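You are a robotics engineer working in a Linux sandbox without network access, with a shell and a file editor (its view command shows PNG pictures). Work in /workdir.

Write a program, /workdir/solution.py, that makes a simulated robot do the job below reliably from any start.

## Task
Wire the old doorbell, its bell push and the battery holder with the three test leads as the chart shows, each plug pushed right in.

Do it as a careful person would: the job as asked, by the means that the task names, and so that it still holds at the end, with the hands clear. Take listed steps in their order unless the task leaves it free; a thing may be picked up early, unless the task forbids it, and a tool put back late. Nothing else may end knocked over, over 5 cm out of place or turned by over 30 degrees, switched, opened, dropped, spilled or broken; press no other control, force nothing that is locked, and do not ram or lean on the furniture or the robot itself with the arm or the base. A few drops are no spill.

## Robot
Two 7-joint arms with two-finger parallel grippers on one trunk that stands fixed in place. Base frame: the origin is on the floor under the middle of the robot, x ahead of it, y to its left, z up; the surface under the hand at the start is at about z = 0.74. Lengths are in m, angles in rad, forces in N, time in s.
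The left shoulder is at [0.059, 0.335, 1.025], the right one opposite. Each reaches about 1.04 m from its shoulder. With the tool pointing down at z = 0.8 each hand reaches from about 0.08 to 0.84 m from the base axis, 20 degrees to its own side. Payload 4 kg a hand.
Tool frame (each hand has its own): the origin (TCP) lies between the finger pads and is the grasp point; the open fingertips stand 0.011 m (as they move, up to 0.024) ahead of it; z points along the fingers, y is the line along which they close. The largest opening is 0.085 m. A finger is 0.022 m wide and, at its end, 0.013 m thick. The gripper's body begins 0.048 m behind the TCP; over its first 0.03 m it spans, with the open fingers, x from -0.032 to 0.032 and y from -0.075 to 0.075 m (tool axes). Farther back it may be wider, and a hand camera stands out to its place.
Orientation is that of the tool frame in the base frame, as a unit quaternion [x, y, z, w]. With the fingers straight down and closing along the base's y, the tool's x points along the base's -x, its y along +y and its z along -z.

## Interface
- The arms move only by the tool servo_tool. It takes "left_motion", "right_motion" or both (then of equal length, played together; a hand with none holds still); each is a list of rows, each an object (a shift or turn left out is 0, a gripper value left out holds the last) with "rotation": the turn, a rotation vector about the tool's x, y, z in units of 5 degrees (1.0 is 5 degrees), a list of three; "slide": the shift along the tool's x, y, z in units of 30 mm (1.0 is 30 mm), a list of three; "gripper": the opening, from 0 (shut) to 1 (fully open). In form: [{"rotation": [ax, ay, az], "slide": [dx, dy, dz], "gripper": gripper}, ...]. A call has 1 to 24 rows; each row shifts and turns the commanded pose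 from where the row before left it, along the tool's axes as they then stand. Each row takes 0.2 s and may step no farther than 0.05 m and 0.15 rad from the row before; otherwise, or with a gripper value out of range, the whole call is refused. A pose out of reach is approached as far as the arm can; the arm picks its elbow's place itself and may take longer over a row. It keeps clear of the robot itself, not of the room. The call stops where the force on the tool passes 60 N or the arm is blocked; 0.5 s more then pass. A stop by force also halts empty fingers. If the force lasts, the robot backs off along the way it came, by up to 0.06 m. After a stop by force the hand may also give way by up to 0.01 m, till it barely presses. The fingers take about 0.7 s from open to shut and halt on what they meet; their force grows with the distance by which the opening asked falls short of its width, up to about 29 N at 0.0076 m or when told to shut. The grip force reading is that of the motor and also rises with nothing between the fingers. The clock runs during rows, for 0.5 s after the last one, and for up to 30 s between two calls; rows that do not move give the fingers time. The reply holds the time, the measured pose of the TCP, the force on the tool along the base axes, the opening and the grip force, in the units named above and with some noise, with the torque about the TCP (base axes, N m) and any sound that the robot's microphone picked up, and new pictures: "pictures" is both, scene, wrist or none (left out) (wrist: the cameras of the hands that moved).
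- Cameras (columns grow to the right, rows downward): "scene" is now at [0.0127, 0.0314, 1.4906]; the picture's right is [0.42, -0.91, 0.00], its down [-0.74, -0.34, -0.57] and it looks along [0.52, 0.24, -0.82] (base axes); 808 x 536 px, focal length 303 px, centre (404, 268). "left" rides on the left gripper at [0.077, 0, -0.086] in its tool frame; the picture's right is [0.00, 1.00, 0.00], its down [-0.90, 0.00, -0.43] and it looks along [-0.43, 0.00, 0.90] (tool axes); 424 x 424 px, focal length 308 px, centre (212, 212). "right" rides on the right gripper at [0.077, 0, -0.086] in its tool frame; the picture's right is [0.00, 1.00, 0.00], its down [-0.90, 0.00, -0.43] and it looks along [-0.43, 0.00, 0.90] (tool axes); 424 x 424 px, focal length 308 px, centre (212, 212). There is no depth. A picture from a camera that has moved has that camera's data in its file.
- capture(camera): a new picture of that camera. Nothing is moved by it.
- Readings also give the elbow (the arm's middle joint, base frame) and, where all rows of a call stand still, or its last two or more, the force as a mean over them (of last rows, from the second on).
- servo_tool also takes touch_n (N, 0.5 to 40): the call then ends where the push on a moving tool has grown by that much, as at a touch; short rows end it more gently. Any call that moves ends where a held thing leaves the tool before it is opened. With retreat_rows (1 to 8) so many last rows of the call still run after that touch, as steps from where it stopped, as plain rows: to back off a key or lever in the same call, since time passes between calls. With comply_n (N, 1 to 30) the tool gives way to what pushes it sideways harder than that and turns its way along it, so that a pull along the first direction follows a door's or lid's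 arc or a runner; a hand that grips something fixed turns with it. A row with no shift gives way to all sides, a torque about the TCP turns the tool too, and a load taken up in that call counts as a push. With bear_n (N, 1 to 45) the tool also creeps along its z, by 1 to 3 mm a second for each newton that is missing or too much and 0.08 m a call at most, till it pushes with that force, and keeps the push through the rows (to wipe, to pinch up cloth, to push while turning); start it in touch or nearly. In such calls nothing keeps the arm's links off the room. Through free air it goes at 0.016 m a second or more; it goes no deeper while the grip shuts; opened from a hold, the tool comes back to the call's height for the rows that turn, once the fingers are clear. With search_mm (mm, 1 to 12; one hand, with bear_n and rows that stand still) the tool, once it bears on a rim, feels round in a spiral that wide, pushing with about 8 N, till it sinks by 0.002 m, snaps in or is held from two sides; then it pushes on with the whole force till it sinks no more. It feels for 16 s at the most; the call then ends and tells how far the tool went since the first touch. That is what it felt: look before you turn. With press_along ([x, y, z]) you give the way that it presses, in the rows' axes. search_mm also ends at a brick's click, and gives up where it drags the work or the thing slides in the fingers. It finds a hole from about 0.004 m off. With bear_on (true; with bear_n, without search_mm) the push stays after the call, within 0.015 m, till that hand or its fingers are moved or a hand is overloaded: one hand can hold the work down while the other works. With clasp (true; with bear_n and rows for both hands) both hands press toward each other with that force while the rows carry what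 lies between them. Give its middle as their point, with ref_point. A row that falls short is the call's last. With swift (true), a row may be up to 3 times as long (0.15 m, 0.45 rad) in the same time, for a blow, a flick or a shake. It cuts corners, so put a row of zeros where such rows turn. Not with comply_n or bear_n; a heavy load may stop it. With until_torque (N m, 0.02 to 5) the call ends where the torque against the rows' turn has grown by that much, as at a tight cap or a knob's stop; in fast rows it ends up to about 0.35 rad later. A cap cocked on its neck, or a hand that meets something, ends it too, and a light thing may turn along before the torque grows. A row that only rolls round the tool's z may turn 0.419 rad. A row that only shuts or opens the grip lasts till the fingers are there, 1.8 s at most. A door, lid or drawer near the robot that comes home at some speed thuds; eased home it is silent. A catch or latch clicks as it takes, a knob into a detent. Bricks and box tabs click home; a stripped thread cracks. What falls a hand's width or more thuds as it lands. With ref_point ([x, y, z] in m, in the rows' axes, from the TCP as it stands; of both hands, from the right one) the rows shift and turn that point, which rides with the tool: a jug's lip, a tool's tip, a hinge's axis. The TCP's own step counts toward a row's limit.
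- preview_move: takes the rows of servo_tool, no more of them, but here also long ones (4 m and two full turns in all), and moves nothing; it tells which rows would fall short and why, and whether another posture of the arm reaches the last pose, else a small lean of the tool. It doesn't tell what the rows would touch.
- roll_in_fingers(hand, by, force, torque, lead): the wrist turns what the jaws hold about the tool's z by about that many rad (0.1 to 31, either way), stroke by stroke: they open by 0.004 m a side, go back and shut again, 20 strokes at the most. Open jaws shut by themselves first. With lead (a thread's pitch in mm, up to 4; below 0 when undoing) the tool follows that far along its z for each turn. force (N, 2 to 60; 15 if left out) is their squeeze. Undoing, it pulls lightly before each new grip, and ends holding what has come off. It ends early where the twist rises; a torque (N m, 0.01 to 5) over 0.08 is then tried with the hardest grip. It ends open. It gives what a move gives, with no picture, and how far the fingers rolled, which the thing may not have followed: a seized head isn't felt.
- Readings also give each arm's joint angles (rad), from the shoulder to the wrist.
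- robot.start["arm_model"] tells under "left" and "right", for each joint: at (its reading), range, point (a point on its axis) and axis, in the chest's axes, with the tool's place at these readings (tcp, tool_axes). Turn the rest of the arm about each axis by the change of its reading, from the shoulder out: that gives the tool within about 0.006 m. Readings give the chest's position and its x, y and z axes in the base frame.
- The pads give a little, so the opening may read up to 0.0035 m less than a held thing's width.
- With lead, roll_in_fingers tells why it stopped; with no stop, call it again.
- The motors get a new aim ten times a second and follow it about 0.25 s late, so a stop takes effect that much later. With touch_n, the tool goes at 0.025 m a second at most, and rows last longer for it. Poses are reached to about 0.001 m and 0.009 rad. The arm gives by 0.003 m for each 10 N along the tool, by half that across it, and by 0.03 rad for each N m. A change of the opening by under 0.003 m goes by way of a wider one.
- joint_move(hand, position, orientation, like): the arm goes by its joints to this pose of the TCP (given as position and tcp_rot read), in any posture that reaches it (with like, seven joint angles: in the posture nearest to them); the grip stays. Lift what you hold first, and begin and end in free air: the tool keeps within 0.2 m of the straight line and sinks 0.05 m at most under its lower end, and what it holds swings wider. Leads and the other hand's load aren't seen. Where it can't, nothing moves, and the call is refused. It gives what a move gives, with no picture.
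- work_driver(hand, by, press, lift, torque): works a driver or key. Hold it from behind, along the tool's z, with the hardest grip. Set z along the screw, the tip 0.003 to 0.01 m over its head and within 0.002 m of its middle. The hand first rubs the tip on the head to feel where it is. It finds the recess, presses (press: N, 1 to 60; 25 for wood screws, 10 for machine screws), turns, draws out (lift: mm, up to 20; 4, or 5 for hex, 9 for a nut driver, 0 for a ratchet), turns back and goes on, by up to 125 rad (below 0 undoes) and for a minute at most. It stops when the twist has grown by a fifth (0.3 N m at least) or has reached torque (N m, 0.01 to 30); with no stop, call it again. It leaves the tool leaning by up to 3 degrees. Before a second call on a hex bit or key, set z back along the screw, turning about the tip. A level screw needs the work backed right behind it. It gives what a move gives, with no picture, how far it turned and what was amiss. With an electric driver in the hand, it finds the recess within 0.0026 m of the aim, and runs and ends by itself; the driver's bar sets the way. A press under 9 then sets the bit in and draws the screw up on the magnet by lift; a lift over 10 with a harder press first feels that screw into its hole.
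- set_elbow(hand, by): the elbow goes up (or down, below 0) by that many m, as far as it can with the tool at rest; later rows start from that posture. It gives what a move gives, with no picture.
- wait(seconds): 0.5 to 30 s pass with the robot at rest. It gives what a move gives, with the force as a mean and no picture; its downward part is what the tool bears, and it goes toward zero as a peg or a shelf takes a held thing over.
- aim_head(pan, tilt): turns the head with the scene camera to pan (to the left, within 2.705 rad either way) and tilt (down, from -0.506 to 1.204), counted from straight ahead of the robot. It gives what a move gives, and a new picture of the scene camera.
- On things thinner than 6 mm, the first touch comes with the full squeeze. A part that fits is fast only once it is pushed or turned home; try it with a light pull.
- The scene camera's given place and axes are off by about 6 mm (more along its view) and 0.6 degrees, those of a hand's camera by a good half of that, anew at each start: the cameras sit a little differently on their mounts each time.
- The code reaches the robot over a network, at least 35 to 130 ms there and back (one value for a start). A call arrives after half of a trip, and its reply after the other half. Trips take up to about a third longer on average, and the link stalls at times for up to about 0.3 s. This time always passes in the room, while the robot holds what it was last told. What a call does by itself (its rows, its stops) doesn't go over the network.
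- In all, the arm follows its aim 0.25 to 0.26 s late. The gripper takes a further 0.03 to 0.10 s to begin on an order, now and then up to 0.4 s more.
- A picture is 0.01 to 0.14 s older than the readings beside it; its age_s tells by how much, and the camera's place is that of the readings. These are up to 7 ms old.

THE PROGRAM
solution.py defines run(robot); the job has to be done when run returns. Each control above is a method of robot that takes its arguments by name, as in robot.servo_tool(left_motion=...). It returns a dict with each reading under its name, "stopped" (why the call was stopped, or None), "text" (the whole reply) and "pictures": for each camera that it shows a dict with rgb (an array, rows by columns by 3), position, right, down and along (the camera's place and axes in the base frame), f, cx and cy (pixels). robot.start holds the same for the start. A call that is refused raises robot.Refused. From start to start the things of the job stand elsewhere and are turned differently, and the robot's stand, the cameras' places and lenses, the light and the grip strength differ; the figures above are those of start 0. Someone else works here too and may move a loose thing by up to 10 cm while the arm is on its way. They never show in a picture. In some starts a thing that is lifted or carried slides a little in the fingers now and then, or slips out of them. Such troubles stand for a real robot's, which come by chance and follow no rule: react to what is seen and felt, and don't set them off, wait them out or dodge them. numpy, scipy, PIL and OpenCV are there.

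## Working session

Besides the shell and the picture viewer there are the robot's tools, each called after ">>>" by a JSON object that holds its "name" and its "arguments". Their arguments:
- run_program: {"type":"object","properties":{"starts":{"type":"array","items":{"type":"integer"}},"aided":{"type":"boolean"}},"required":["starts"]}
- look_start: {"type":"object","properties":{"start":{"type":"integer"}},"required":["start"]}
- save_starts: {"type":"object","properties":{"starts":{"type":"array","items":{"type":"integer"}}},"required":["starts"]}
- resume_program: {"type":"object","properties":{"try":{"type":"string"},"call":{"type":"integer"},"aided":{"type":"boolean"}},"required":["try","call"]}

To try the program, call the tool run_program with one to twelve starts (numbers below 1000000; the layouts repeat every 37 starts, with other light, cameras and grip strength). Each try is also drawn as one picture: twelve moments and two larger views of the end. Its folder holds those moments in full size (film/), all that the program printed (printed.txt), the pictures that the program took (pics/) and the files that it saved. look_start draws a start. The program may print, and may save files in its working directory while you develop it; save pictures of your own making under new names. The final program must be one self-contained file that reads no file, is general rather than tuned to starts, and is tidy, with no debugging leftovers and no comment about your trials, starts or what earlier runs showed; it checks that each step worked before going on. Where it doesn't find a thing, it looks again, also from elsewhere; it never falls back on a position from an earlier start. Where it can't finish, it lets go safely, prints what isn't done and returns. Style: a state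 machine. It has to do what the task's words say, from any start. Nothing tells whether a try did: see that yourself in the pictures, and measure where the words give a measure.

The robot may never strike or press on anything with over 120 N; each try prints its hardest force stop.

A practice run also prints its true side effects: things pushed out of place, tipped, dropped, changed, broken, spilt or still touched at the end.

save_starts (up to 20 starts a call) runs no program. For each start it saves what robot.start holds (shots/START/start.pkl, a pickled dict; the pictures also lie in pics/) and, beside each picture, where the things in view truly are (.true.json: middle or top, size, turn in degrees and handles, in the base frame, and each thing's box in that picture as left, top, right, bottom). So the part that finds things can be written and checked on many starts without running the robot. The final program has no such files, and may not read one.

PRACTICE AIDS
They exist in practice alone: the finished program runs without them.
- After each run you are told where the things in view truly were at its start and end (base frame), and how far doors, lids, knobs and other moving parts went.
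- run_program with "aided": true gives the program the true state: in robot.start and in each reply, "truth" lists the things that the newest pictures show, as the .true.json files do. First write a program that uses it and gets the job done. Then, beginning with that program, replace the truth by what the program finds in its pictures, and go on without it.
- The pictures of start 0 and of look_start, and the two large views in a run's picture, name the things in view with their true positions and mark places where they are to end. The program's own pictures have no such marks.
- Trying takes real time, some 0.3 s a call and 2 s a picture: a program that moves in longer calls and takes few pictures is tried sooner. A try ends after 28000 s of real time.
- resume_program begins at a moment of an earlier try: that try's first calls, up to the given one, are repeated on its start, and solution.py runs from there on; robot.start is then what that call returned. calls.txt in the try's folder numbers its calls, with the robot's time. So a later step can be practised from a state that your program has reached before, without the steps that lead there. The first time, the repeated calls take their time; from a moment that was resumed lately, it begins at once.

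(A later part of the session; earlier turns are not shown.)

View /workdir/view/b.png

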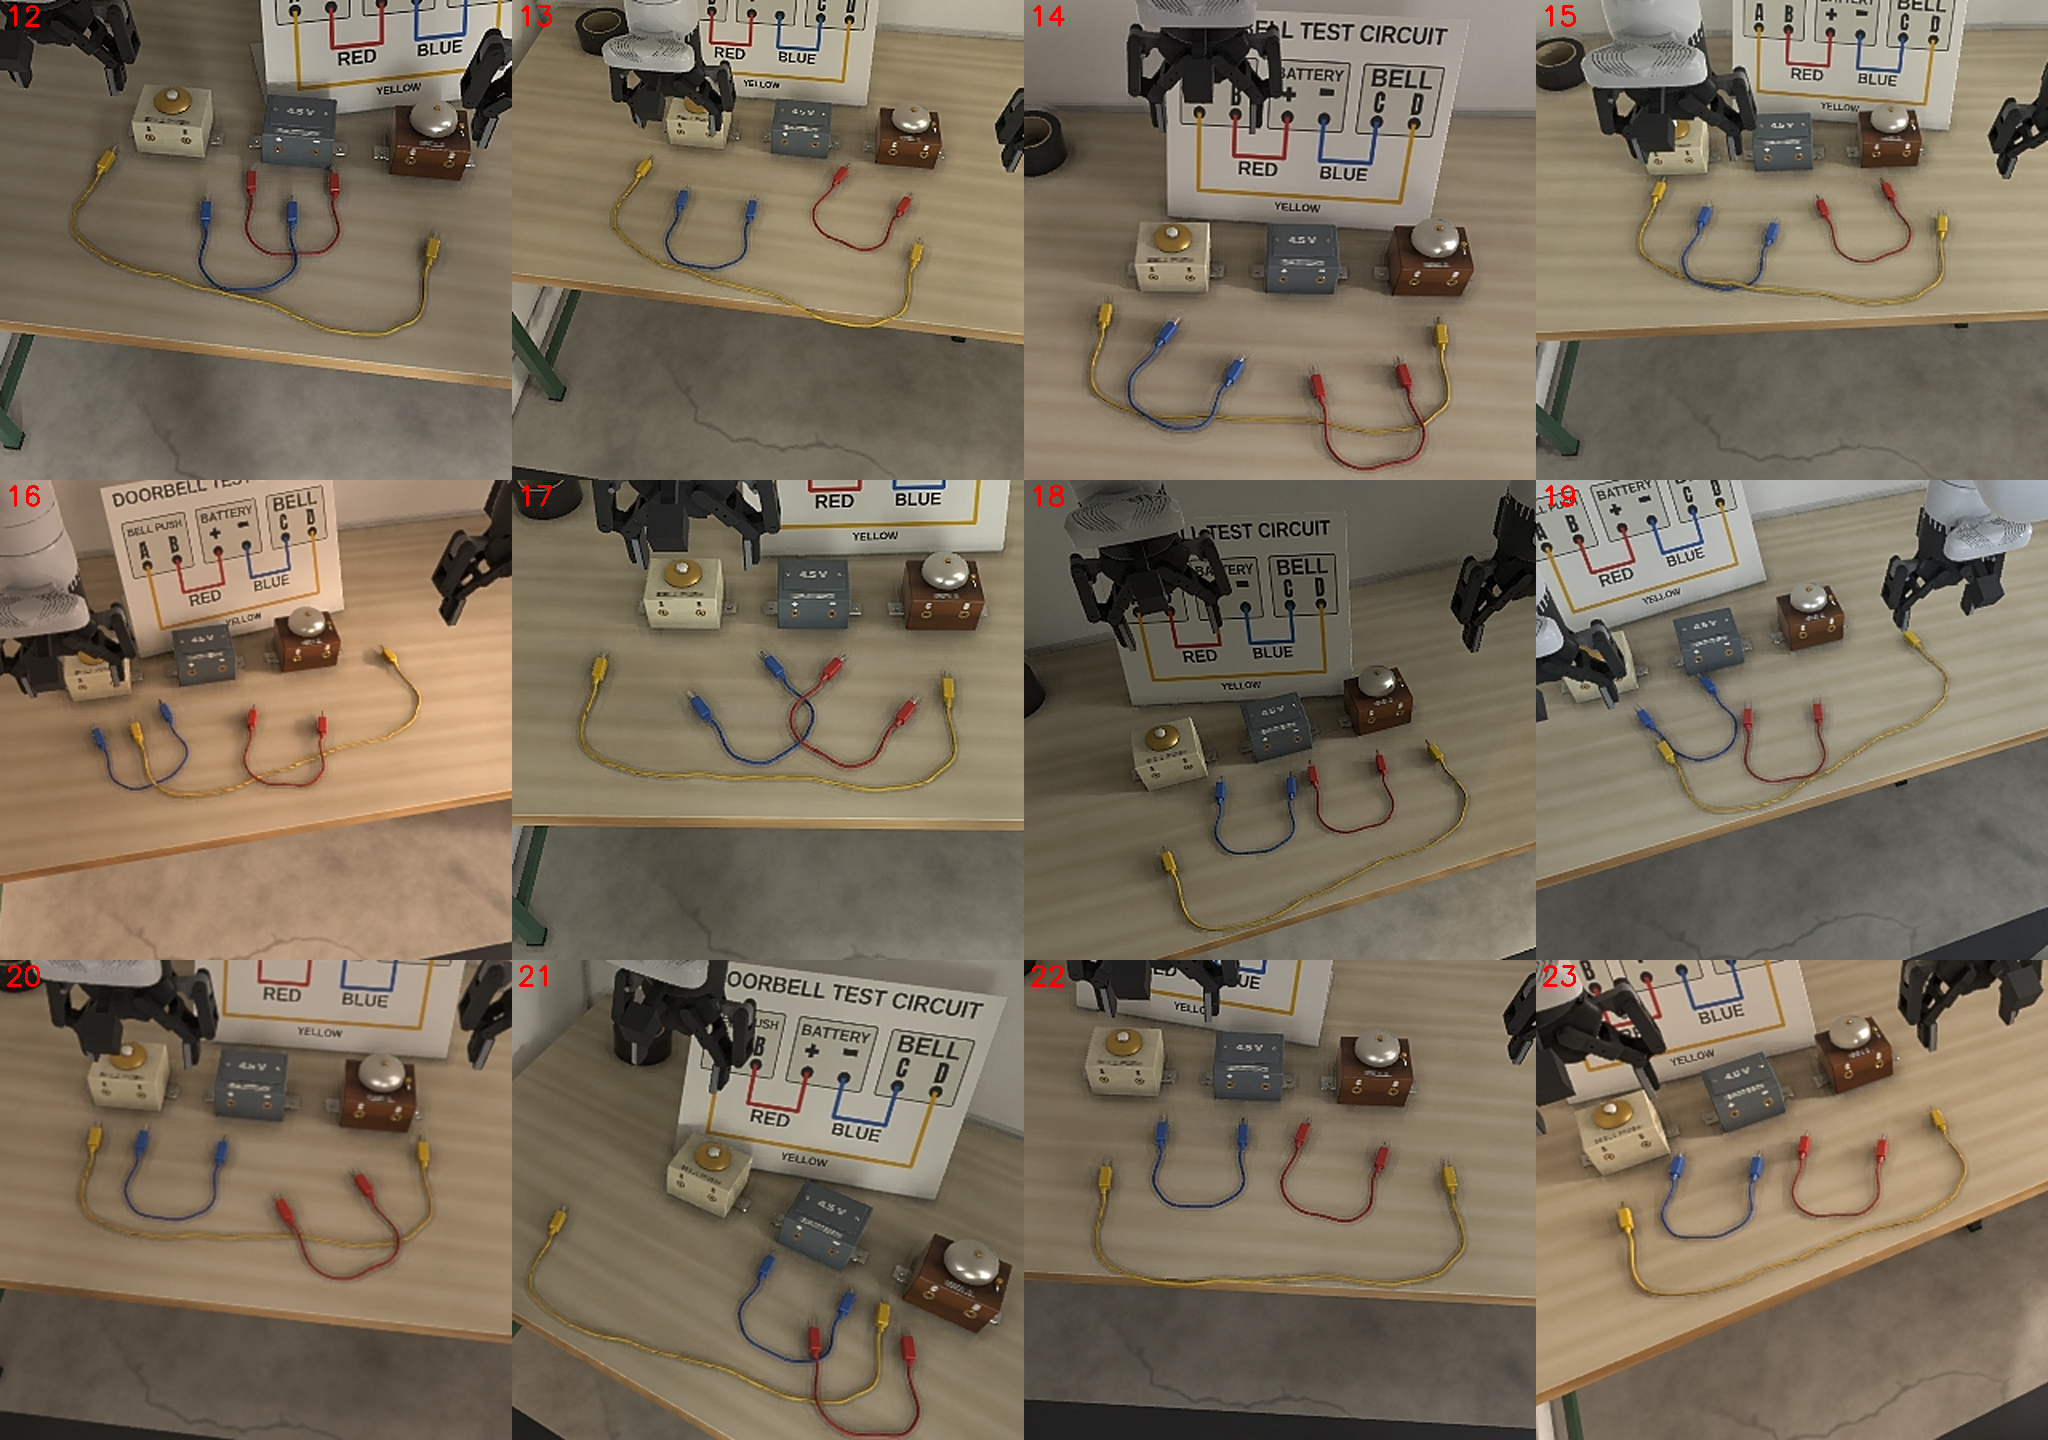

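View /workdir/view/c.png

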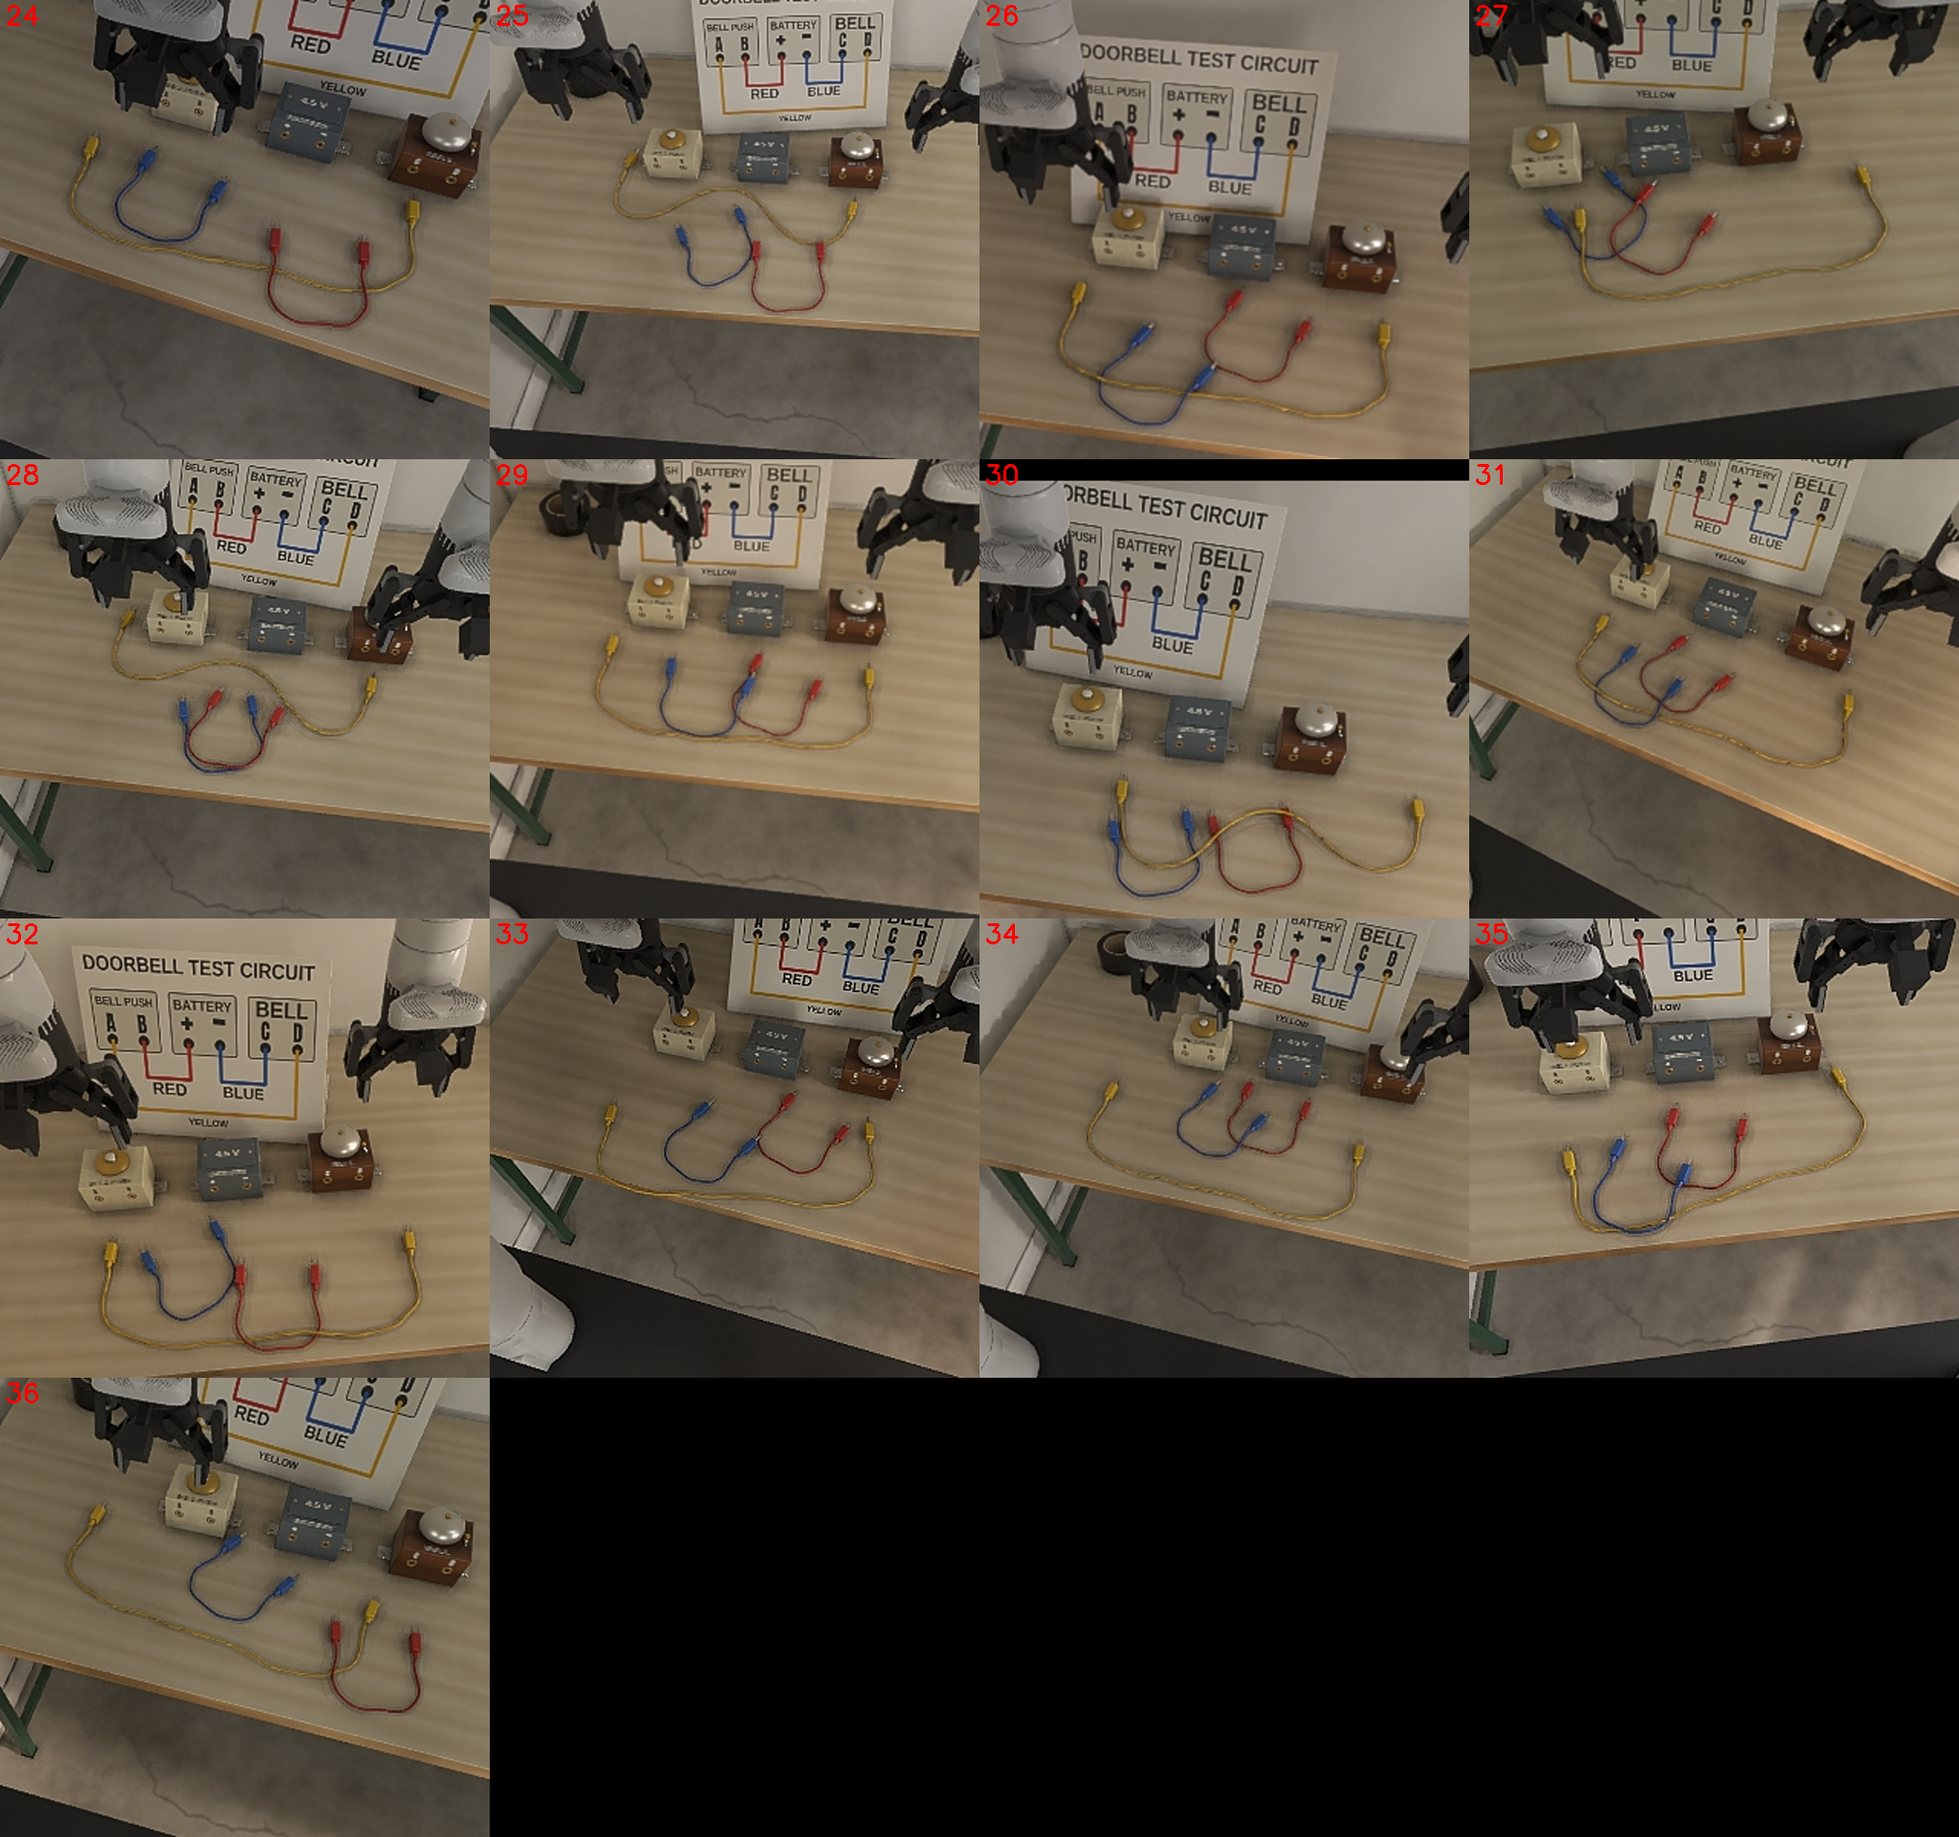

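```bash
cd /workdir; cat > dev/lib0.py <<'E'
import time, pickle
import numpy as np, cv2
from scipy.spatial.transform import Rotation as Rot
DOWN=np.diag([-1.,1,-1])
def tool_rot(yaw,tilt=0.):
    return Rot.from_euler('z',yaw).as_matrix()@Rot.from_euler('y',-tilt).as_matrix()@DOWN
class R0:
    def __init__(s,robot):
        s.r=robot; s.last=dict(robot.start); s.n=0; s.log=[]
    def upd(s,rep):
        s.last.update({k:v for k,v in rep.items() if k!='pictures'}); return rep
    def pose(s,h):
        return np.array(s.last[h+'_position']),Rot.from_quat(s.last[h+'_tcp_rot']).as_matrix()
    def rows(s,p0,R0_,p1,R1,step=0.04,turn=0.13,grip=None):
        rv=Rot.from_matrix(R0_.T@R1).as_rotvec()
        n=max(1,int(np.ceil(max(np.linalg.norm(p1-p0)/step,np.linalg.norm(rv)/turn))))
        out=[];R=R0_
        for i in range(n):
            row={'rotation':(rv/n/np.radians(5)).tolist(),'slide':(R.T@(p1-p0)/n/0.03).tolist()}
            if grip is not None: row['gripper']=grip
            out.append(row); R=R@Rot.from_rotvec(rv/n).as_matrix()
        return out
    def move(s,h,p,R=None,step=0.04,grip=None,**kw):
        p0,R0_=s.pose(h)
        if R is None: R=R0_
        rows=s.rows(p0,R0_,np.array(p,float),R,step,grip=grip)
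        for i in range(0,len(rows),24):
            t=time.time()
            rep=s.upd(s.r.servo_tool(**{h+'_motion':rows[i:i+24]},**kw))
        p1,R1=s.pose(h)
        print('move',h,np.round(p,4),'err',np.round((p1-p)*1000,1),np.round(Rot.from_matrix(R1@R.T).as_rotvec(),4),rep['stopped'],rep['clock'],rep[h+'_ft_force'],rep[h+'_opening'])
        return rep
    def cap(s,cam,tag=''):
        rep=s.upd(s.r.capture(camera=cam)); pic=rep['pictures'][cam]
        s.log.append((tag,cam,pic,dict(s.last)))
        return pic
    def save(s):
        pickle.dump(s.log,open('log.pkl','wb'))
E
python3 - <<'E'
import pickle,numpy as np,cv2
d=pickle.load(open('/workdir/shots/3/start.pkl','rb'))
p=d['pictures']['scene']
print(d['text'])
cv2.imwrite('/workdir/view/a.png',cv2.resize(p['rgb'][100:330,250:560,::-1],None,fx=4,fy=4,interpolation=cv2.INTER_CUBIC))
E
```

```text
clock: 0.0
left_position: [0.4854, 0.2438, 1.0469]
left_tcp_rot: [0.0, 1.0, 0.0, 0.0]
left_ft_force: [-0.1, 0.3, 0.3]
left_wrist_torque: [-0.03, 0.0, -0.03]
left_opening: 0.0851
left_gripper_force: 0.1
left_joint angles: [-0.103, 0.342, -0.424, 1.473, 0.141, 1.358, 2.81]
left_elbow: [0.1967, 0.3493, 1.4238]
right_position: [0.4145, -0.1993, 1.0914]
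right_tcp_rot: [0.0, 1.0, 0.001, 0.001]
right_ft_force: [-0.3, 0.2, 0.2]
right_wrist_torque: [0.02, 0.02, -0.04]
right_opening: 0.0852
right_gripper_force: 0.1
right_joint angles: [-0.464, 0.318, -1.11, 1.515, 0.284, 1.484, 2.491]
right_elbow: [0.1661, -0.3948, 1.4288]
chest position: [0.0, 0.0, 1.0248]
chest axes: [[1.0, 0.0, 0.0], [0.0, 1.0, 0.0], [0.0, 0.0, 1.0]]
head pan, tilt: [0.138, 0.88]
```

View /workdir/view/a.png

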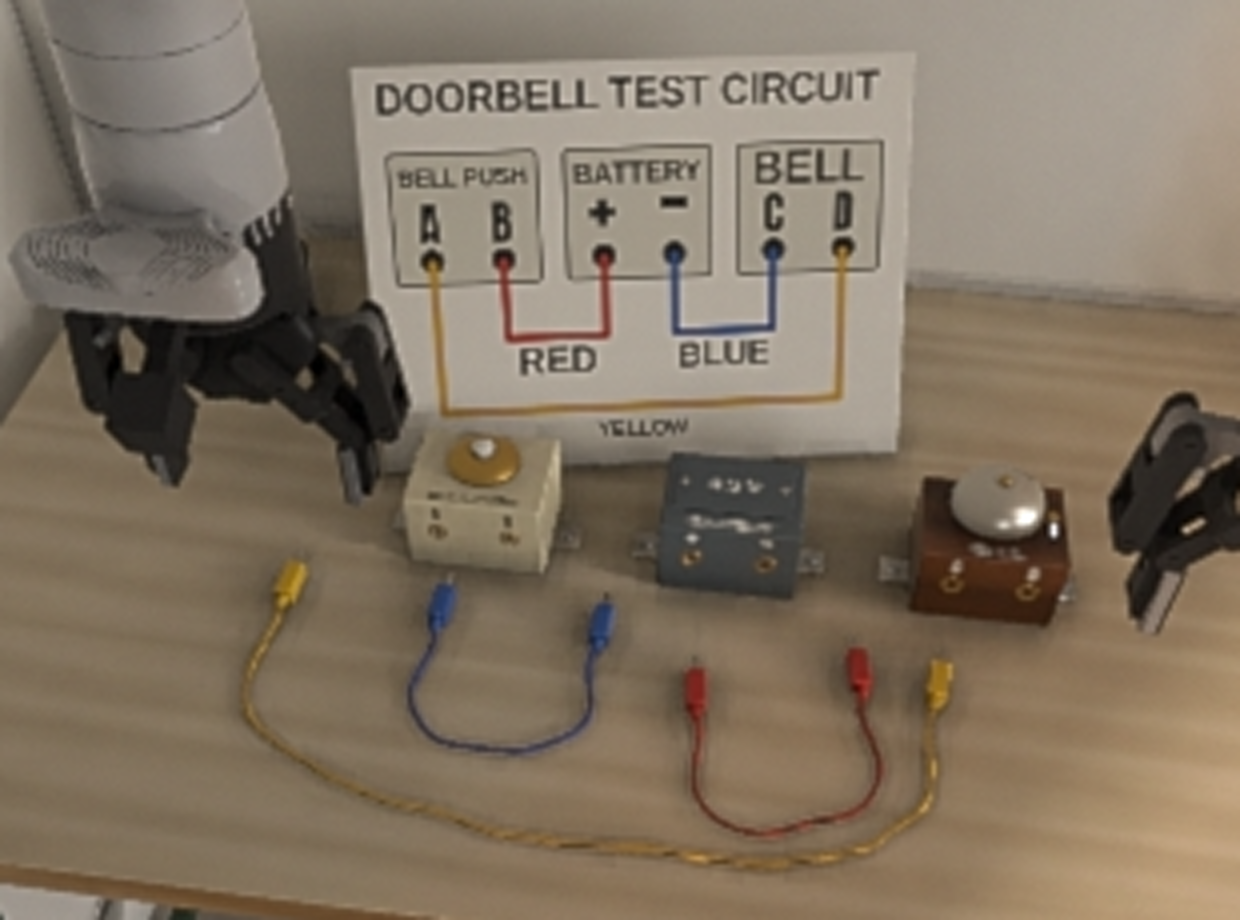

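```bash
cd /workdir; python3 - <<'E'
import pickle,numpy as np,cv2
d=pickle.load(open('/workdir/shots/3/start.pkl','rb'))
p=d['pictures']['scene']
def g(u,v,z):
    u=u/4+250;v=v/4+100
    r=p['along']+p['right']*(u-p['cx'])/p['f']+p['down']*(v-p['cy'])/p['f']
    return np.round(p['position']+r*(z-p['position'][2])/r[2],3)
for uv in [(412,560),(545,572),(657,585),(793,597),(910,608),(1047,622),(897,452)]: print(g(*uv,0.74))
for uv in [(437,531),(510,538),(692,557),(766,565),(952,582),(1028,591)]: print(g(*uv,0.775))
E
cat > dev/m1.py <<'E'
def run(robot):
    r=R0(robot)
    t0=time.time()
    r.move('right',[0.42,-0.35,1.05])
    h='left'
    for y in (0.22,0.07):
        for (x,z,tilt) in [(0.62,0.90,0),(0.66,0.86,20),(0.68,0.80,20),(0.68,0.79,40)]:
            r.move(h,[x,y,z],tool_rot(0,np.radians(tilt)))
            r.cap(h)
        r.move(h,[0.6,y,0.9],tool_rot(0,0))
    r.move(h,[0.60,0.11,0.85],tool_rot(0,0)); r.cap(h)
    r.move(h,[0.67,0.11,0.80],tool_rot(0,0),grip=0.4); r.cap(h)
    r.move(h,[0.60,0.11,0.85],tool_rot(0,0),grip=0.0); r.upd(robot.wait(seconds=1)); r.cap(h)
    r.move(h,[0.45,0.35,1.0],tool_rot(0,0))
    h='right'
    for y in (-0.09,):
        r.move(h,[0.55,y,0.95],tool_rot(0,0))
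        for (x,z,tilt) in [(0.62,0.90,0),(0.66,0.86,20),(0.68,0.80,20),(0.68,0.79,40)]:
            r.move(h,[x,y,z],tool_rot(0,np.radians(tilt)))
            r.cap(h)
        r.move(h,[0.6,y,0.9],tool_rot(0,0))
    r.move('right',[0.42,-0.35,1.05])
    r.cap('scene')
    print(r.last['text'])
    r.save()
E
cat dev/lib0.py dev/m1.py > solution.py
```

```text
[0.736 0.271 0.74 ]
[0.737 0.166 0.74 ]
[0.736 0.078 0.74 ]
[ 0.737 -0.027  0.74 ]
[ 0.738 -0.116  0.74 ]
[ 0.738 -0.218  0.74 ]
[ 0.917 -0.105  0.74 ]
[0.736 0.248 0.775]
[0.736 0.191 0.775]
[0.735 0.052 0.775]
[ 0.734 -0.004  0.775]
[ 0.736 -0.141  0.775]
[ 0.734 -0.196  0.775]
```

>>> {"name": "run_program", "arguments": {"starts": [3]}}

```text
start 3: the program ran to its end; ended at 40 s after 39 calls; force stops 0; side effects: none; picture: runs/004_start3/film.png
truly, at the start (base frame, m): red test lead middle [0.553, -0.039, 0.743]; red test plug middle [0.627, 0.033, 0.747], turned -84.0 degrees; red test plug middle [0.663, -0.08, 0.747], turned -82.0 degrees; blue test lead middle [0.588, 0.168, 0.743]; blue test plug middle [0.682, 0.226, 0.747], turned -91.0 degrees; blue test plug middle [0.679, 0.106, 0.747], turned -91.0 degrees; yellow test lead middle [0.529, 0.111, 0.742]; yellow test plug middle [0.688, 0.343, 0.747], turned -93.0 degrees; yellow test plug middle [0.658, -0.139, 0.747], turned -97.0 degrees
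truly, at the end (base frame, m): red test lead middle [0.553, -0.039, 0.743]; red test plug middle [0.627, 0.033, 0.747], turned -84.0 degrees; red test plug middle [0.663, -0.08, 0.747], turned -82.0 degrees; blue test lead middle [0.588, 0.168, 0.743]; blue test plug middle [0.682, 0.226, 0.747], turned -91.0 degrees; blue test plug middle [0.679, 0.106, 0.747], turned -91.0 degrees; yellow test lead middle [0.529, 0.111, 0.742]; yellow test plug middle [0.688, 0.343, 0.747], turned -93.0 degrees; yellow test plug middle [0.658, -0.139, 0.747], turned -97.0 degrees
move right [ 0.42 -0.35  1.05] err [-1.1  0.4 -4. ] [0. 0. 0.] None 2.1 [-0.3, 0.4, 0.0] 0.0852
move left [0.62 0.22 0.9 ] err [-0.2  0.8  2.7] [0.    0.002 0.   ] None 3.9 [0.7, -0.8, 0.0] 0.0851
move left [0.66 0.22 0.86] err [ 0.8 -1.2 -2.3] [-0.0007  0.0013  0.0039] None 5.1 [0.7, 0.3, 0.6] 0.0851
move left [0.68 0.22 0.8 ] err [-1.   0.3 -1.1] [ 0.0007 -0.0026 -0.0039] None 6.1 [1.1, 0.8, -0.3] 0.0851
move left [0.68 0.22 0.79] err [ 0.  -0.1  0.9] [-0.0026  0.0021  0.0012] None 7.9 [0.7, -0.8, 0.8] 0.0851
move left [0.6  0.22 0.9 ] err [ 1.5  1.8 -0.2] [ 0.    -0.004 -0.002] None 10.4 [0.2, -0.1, 0.8] 0.0851
move left [0.62 0.07 0.9 ] err [-0.9  0.  -0.9] [0.006 0.002 0.002] None 11.7 [0.6, 0.0, 0.8] 0.0851
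move left [0.66 0.07 0.86] err [ 1.2 -2.  -0.7] [ 0.0007 -0.0006 -0.0039] None 12.9 [0.1, -1.0, -0.1] 0.0851
move left [0.68 0.07 0.8 ] err [-0.4 -0.9  2.2] [-0.0056 -0.0026 -0.003 ] None 14.0 [0.2, 0.9, 0.8] 0.0851
move left [0.68 0.07 0.79] err [-1.1  0.9 -0.1] [0.0043 0.0066 0.0058] None 15.7 [-0.7, -0.8, -0.9] 0.0851
move left [0.6  0.07 0.9 ] err [-1.6  0.4 -0.4] [ 0.    -0.004  0.002] None 17.9 [-0.7, 0.4, 1.0] 0.0851
move left [0.6  0.11 0.85] err [ 1.1  1.5 -3.4] [-0.006  0.    -0.006] None 18.9 [0.2, -0.3, 1.0] 0.0851
move left [0.67 0.11 0.8 ] err [ 0.9 -1.6  0.4] [0.002 0.002 0.004] None 20.2 [-0.1, 0.1, -0.2] 0.0342
move left [0.6  0.11 0.85] err [0.7 1.4 0. ] [ 0.002 -0.004  0.004] None 21.4 [-0.3, 0.5, 0.1] 0.0
move left [0.45 0.35 1.  ] err [-1.3  3.   1.9] [-0.002 -0.004 -0.006] None 25.5 [-1.1, -0.2, 0.0] 0.0
move right [ 0.55 -0.09  0.95] err [ 0.4 -4.2  4.6] [ 0.002 -0.002  0.   ] None 28.4 [0.1, -0.2, -0.6] 0.0852
move right [ 0.62 -0.09  0.9 ] err [-0.8  1.  -1.6] [ 0.002 -0.002  0.   ] None 30.4 [-0.3, -0.9, 0.3] 0.0852
move right [ 0.66 -0.09  0.86] err [1.3 3.  0.8] [-0.0016  0.0033 -0.0023] None 32.3 [0.1, 0.2, -0.4] 0.0852
move right [ 0.68 -0.09  0.8 ] err [-2.3 -1.4 -2.5] [-0.002   0.0013 -0.0003] None 33.4 [0.2, 0.4, 0.2] 0.0852
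move right [ 0.68 -0.09  0.79] err [1.8 1.1 0.9] [-0.0051  0.0021  0.0024] None 35.2 [0.4, 0.4, 0.0] 0.0852
move right [ 0.6  -0.09  0.9 ] err [-0.5 -0.2  1.1] [ 0.006 -0.006 -0.002] None 37.8 [0.2, -0.3, 0.2] 0.0852
move right [ 0.42 -0.35  1.05] err [ 0.2 -0.2  3.7] [-0.    -0.002  0.002] None 40.2 [-0.4, -0.7, -1.0] 0.0852
taken
```

```bash
cd /workdir; ls runs/004_start3 runs/004_start3/pics; cat runs/004_start3/calls.txt | head; cat > dev/sheet.py <<'E'
import sys,pickle,numpy as np,cv2,glob
def sheet(ims,out,cols=4,s=1.0,labels=None):
    H=max(i.shape[0] for i in ims);W=max(i.shape[1] for i in ims)
    o=[]
    for k,i in enumerate(ims):
        c=np.zeros((H,W,3),np.uint8);c[:i.shape[0],:i.shape[1]]=i
        c=cv2.resize(c,None,fx=s,fy=s,interpolation=cv2.INTER_CUBIC)
        cv2.putText(c,str(k if labels is None else labels[k]),(5,20),0,0.6,(255,0,255),2); o.append(c)
    while len(o)%cols:o.append(o[0]*0)
    cv2.imwrite(out,np.vstack([np.hstack(o[i:i+cols]) for i in range(0,len(o),cols)])[:,:,::-1])
E
python3 - <<'E'
import sys; sys.path.insert(0,'dev')
from sheet import *
L=pickle.load(open(glob.glob('runs/004_start3/**/log.pkl',recursive=True)[0],'rb'))
sheet([l[2]['rgb'] for l in L[:-1]],'view/a.png',4,1.15)
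print(L[3][2].keys(), L[3][2]['position'],L[3][2]['along'], L[3][3]['left_position'],L[3][3]['left_tcp_rot'])
E
```

```text
runs/004_start3:
calls.txt
film
film.png
log.pkl
pics
printed.txt
solution.py

runs/004_start3/pics:
000_left.json
000_left.png
000_right.json
000_right.png
000_scene.json
000_scene.png
003_left.json
003_left.png
006_left.json
006_left.png
008_left.json
008_left.png
010_left.json
010_left.png
014_left.json
014_left.png
016_left.json
016_left.png
018_left.json
018_left.png
021_left.json
021_left.png
024_left.json
024_left.png
026_left.json
026_left.png
030_left.json
030_left.png
035_right.json
035_right.png
037_right.json
037_right.png
039_right.json
039_right.png
042_right.json
042_right.png
045_scene.json
045_scene.png
1 2.1 s servo_tool
2 3.9 s servo_tool
3 3.9 s capture
4 5.1 s servo_tool
5 5.2 s capture
6 6.1 s servo_tool
7 6.2 s capture
8 7.9 s servo_tool
9 8.0 s capture
10 10.4 s servo_tool
dict_keys(['position', 'right', 'down', 'along', 'f', 'cx', 'cy', 'age_s', 'rgb']) [0.5654 0.2198 0.8071] [ 9.089e-01  9.000e-04 -4.171e-01] [0.68, 0.2199, 0.7909] [-0.001, 0.94, -0.001, 0.341]
```

View /workdir/view/a.png

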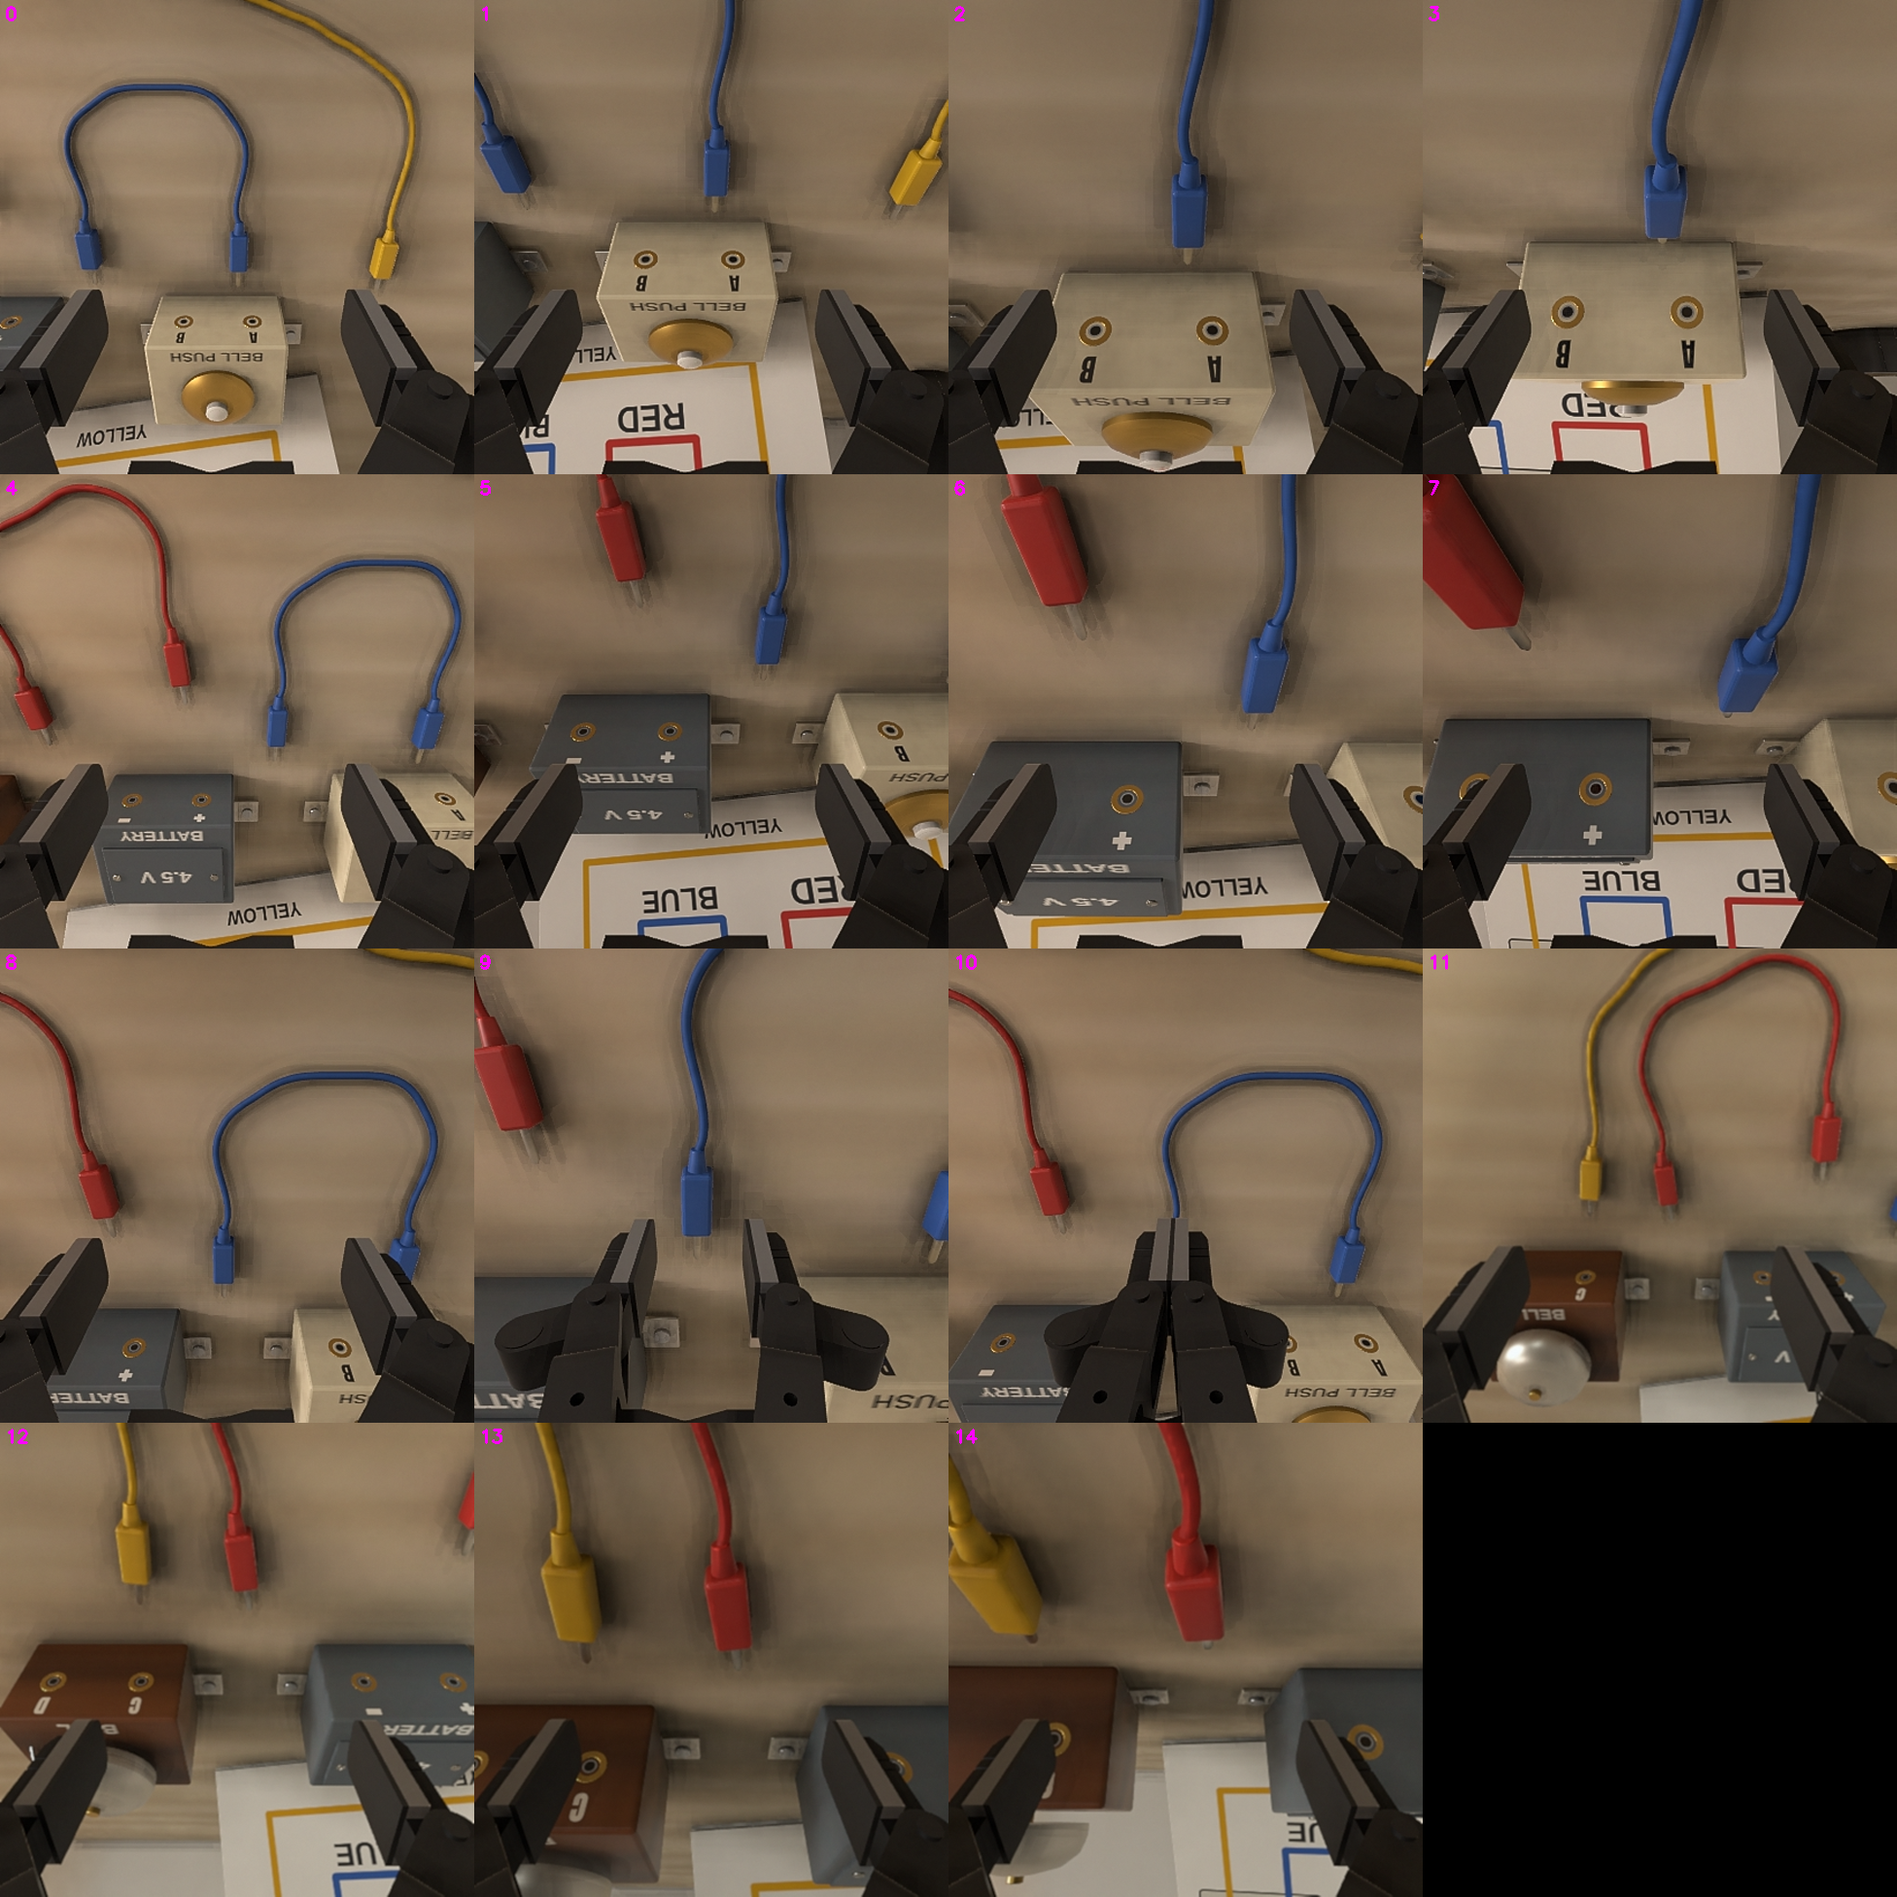

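```bash
cd /workdir; python3 - <<'E'
import sys; sys.path.insert(0,'dev')
from sheet import *
L=pickle.load(open('runs/004_start3/log.pkl','rb'))
def c(k,u,v,w=30):
    im=L[k][2]['rgb'];return cv2.resize(im[v-w:v+w,u-w:u+w],(480,480),interpolation=cv2.INTER_CUBIC)
s=424/483
sheet([c(3,130,279),c(2,131,296),c(7,154,281),c(13,103,306),c(1,153,232),c(12,126,232),c(2,215,190,60),c(9,212,225,60)],'view/a.png',4)
E
```

```text
(no output)
```

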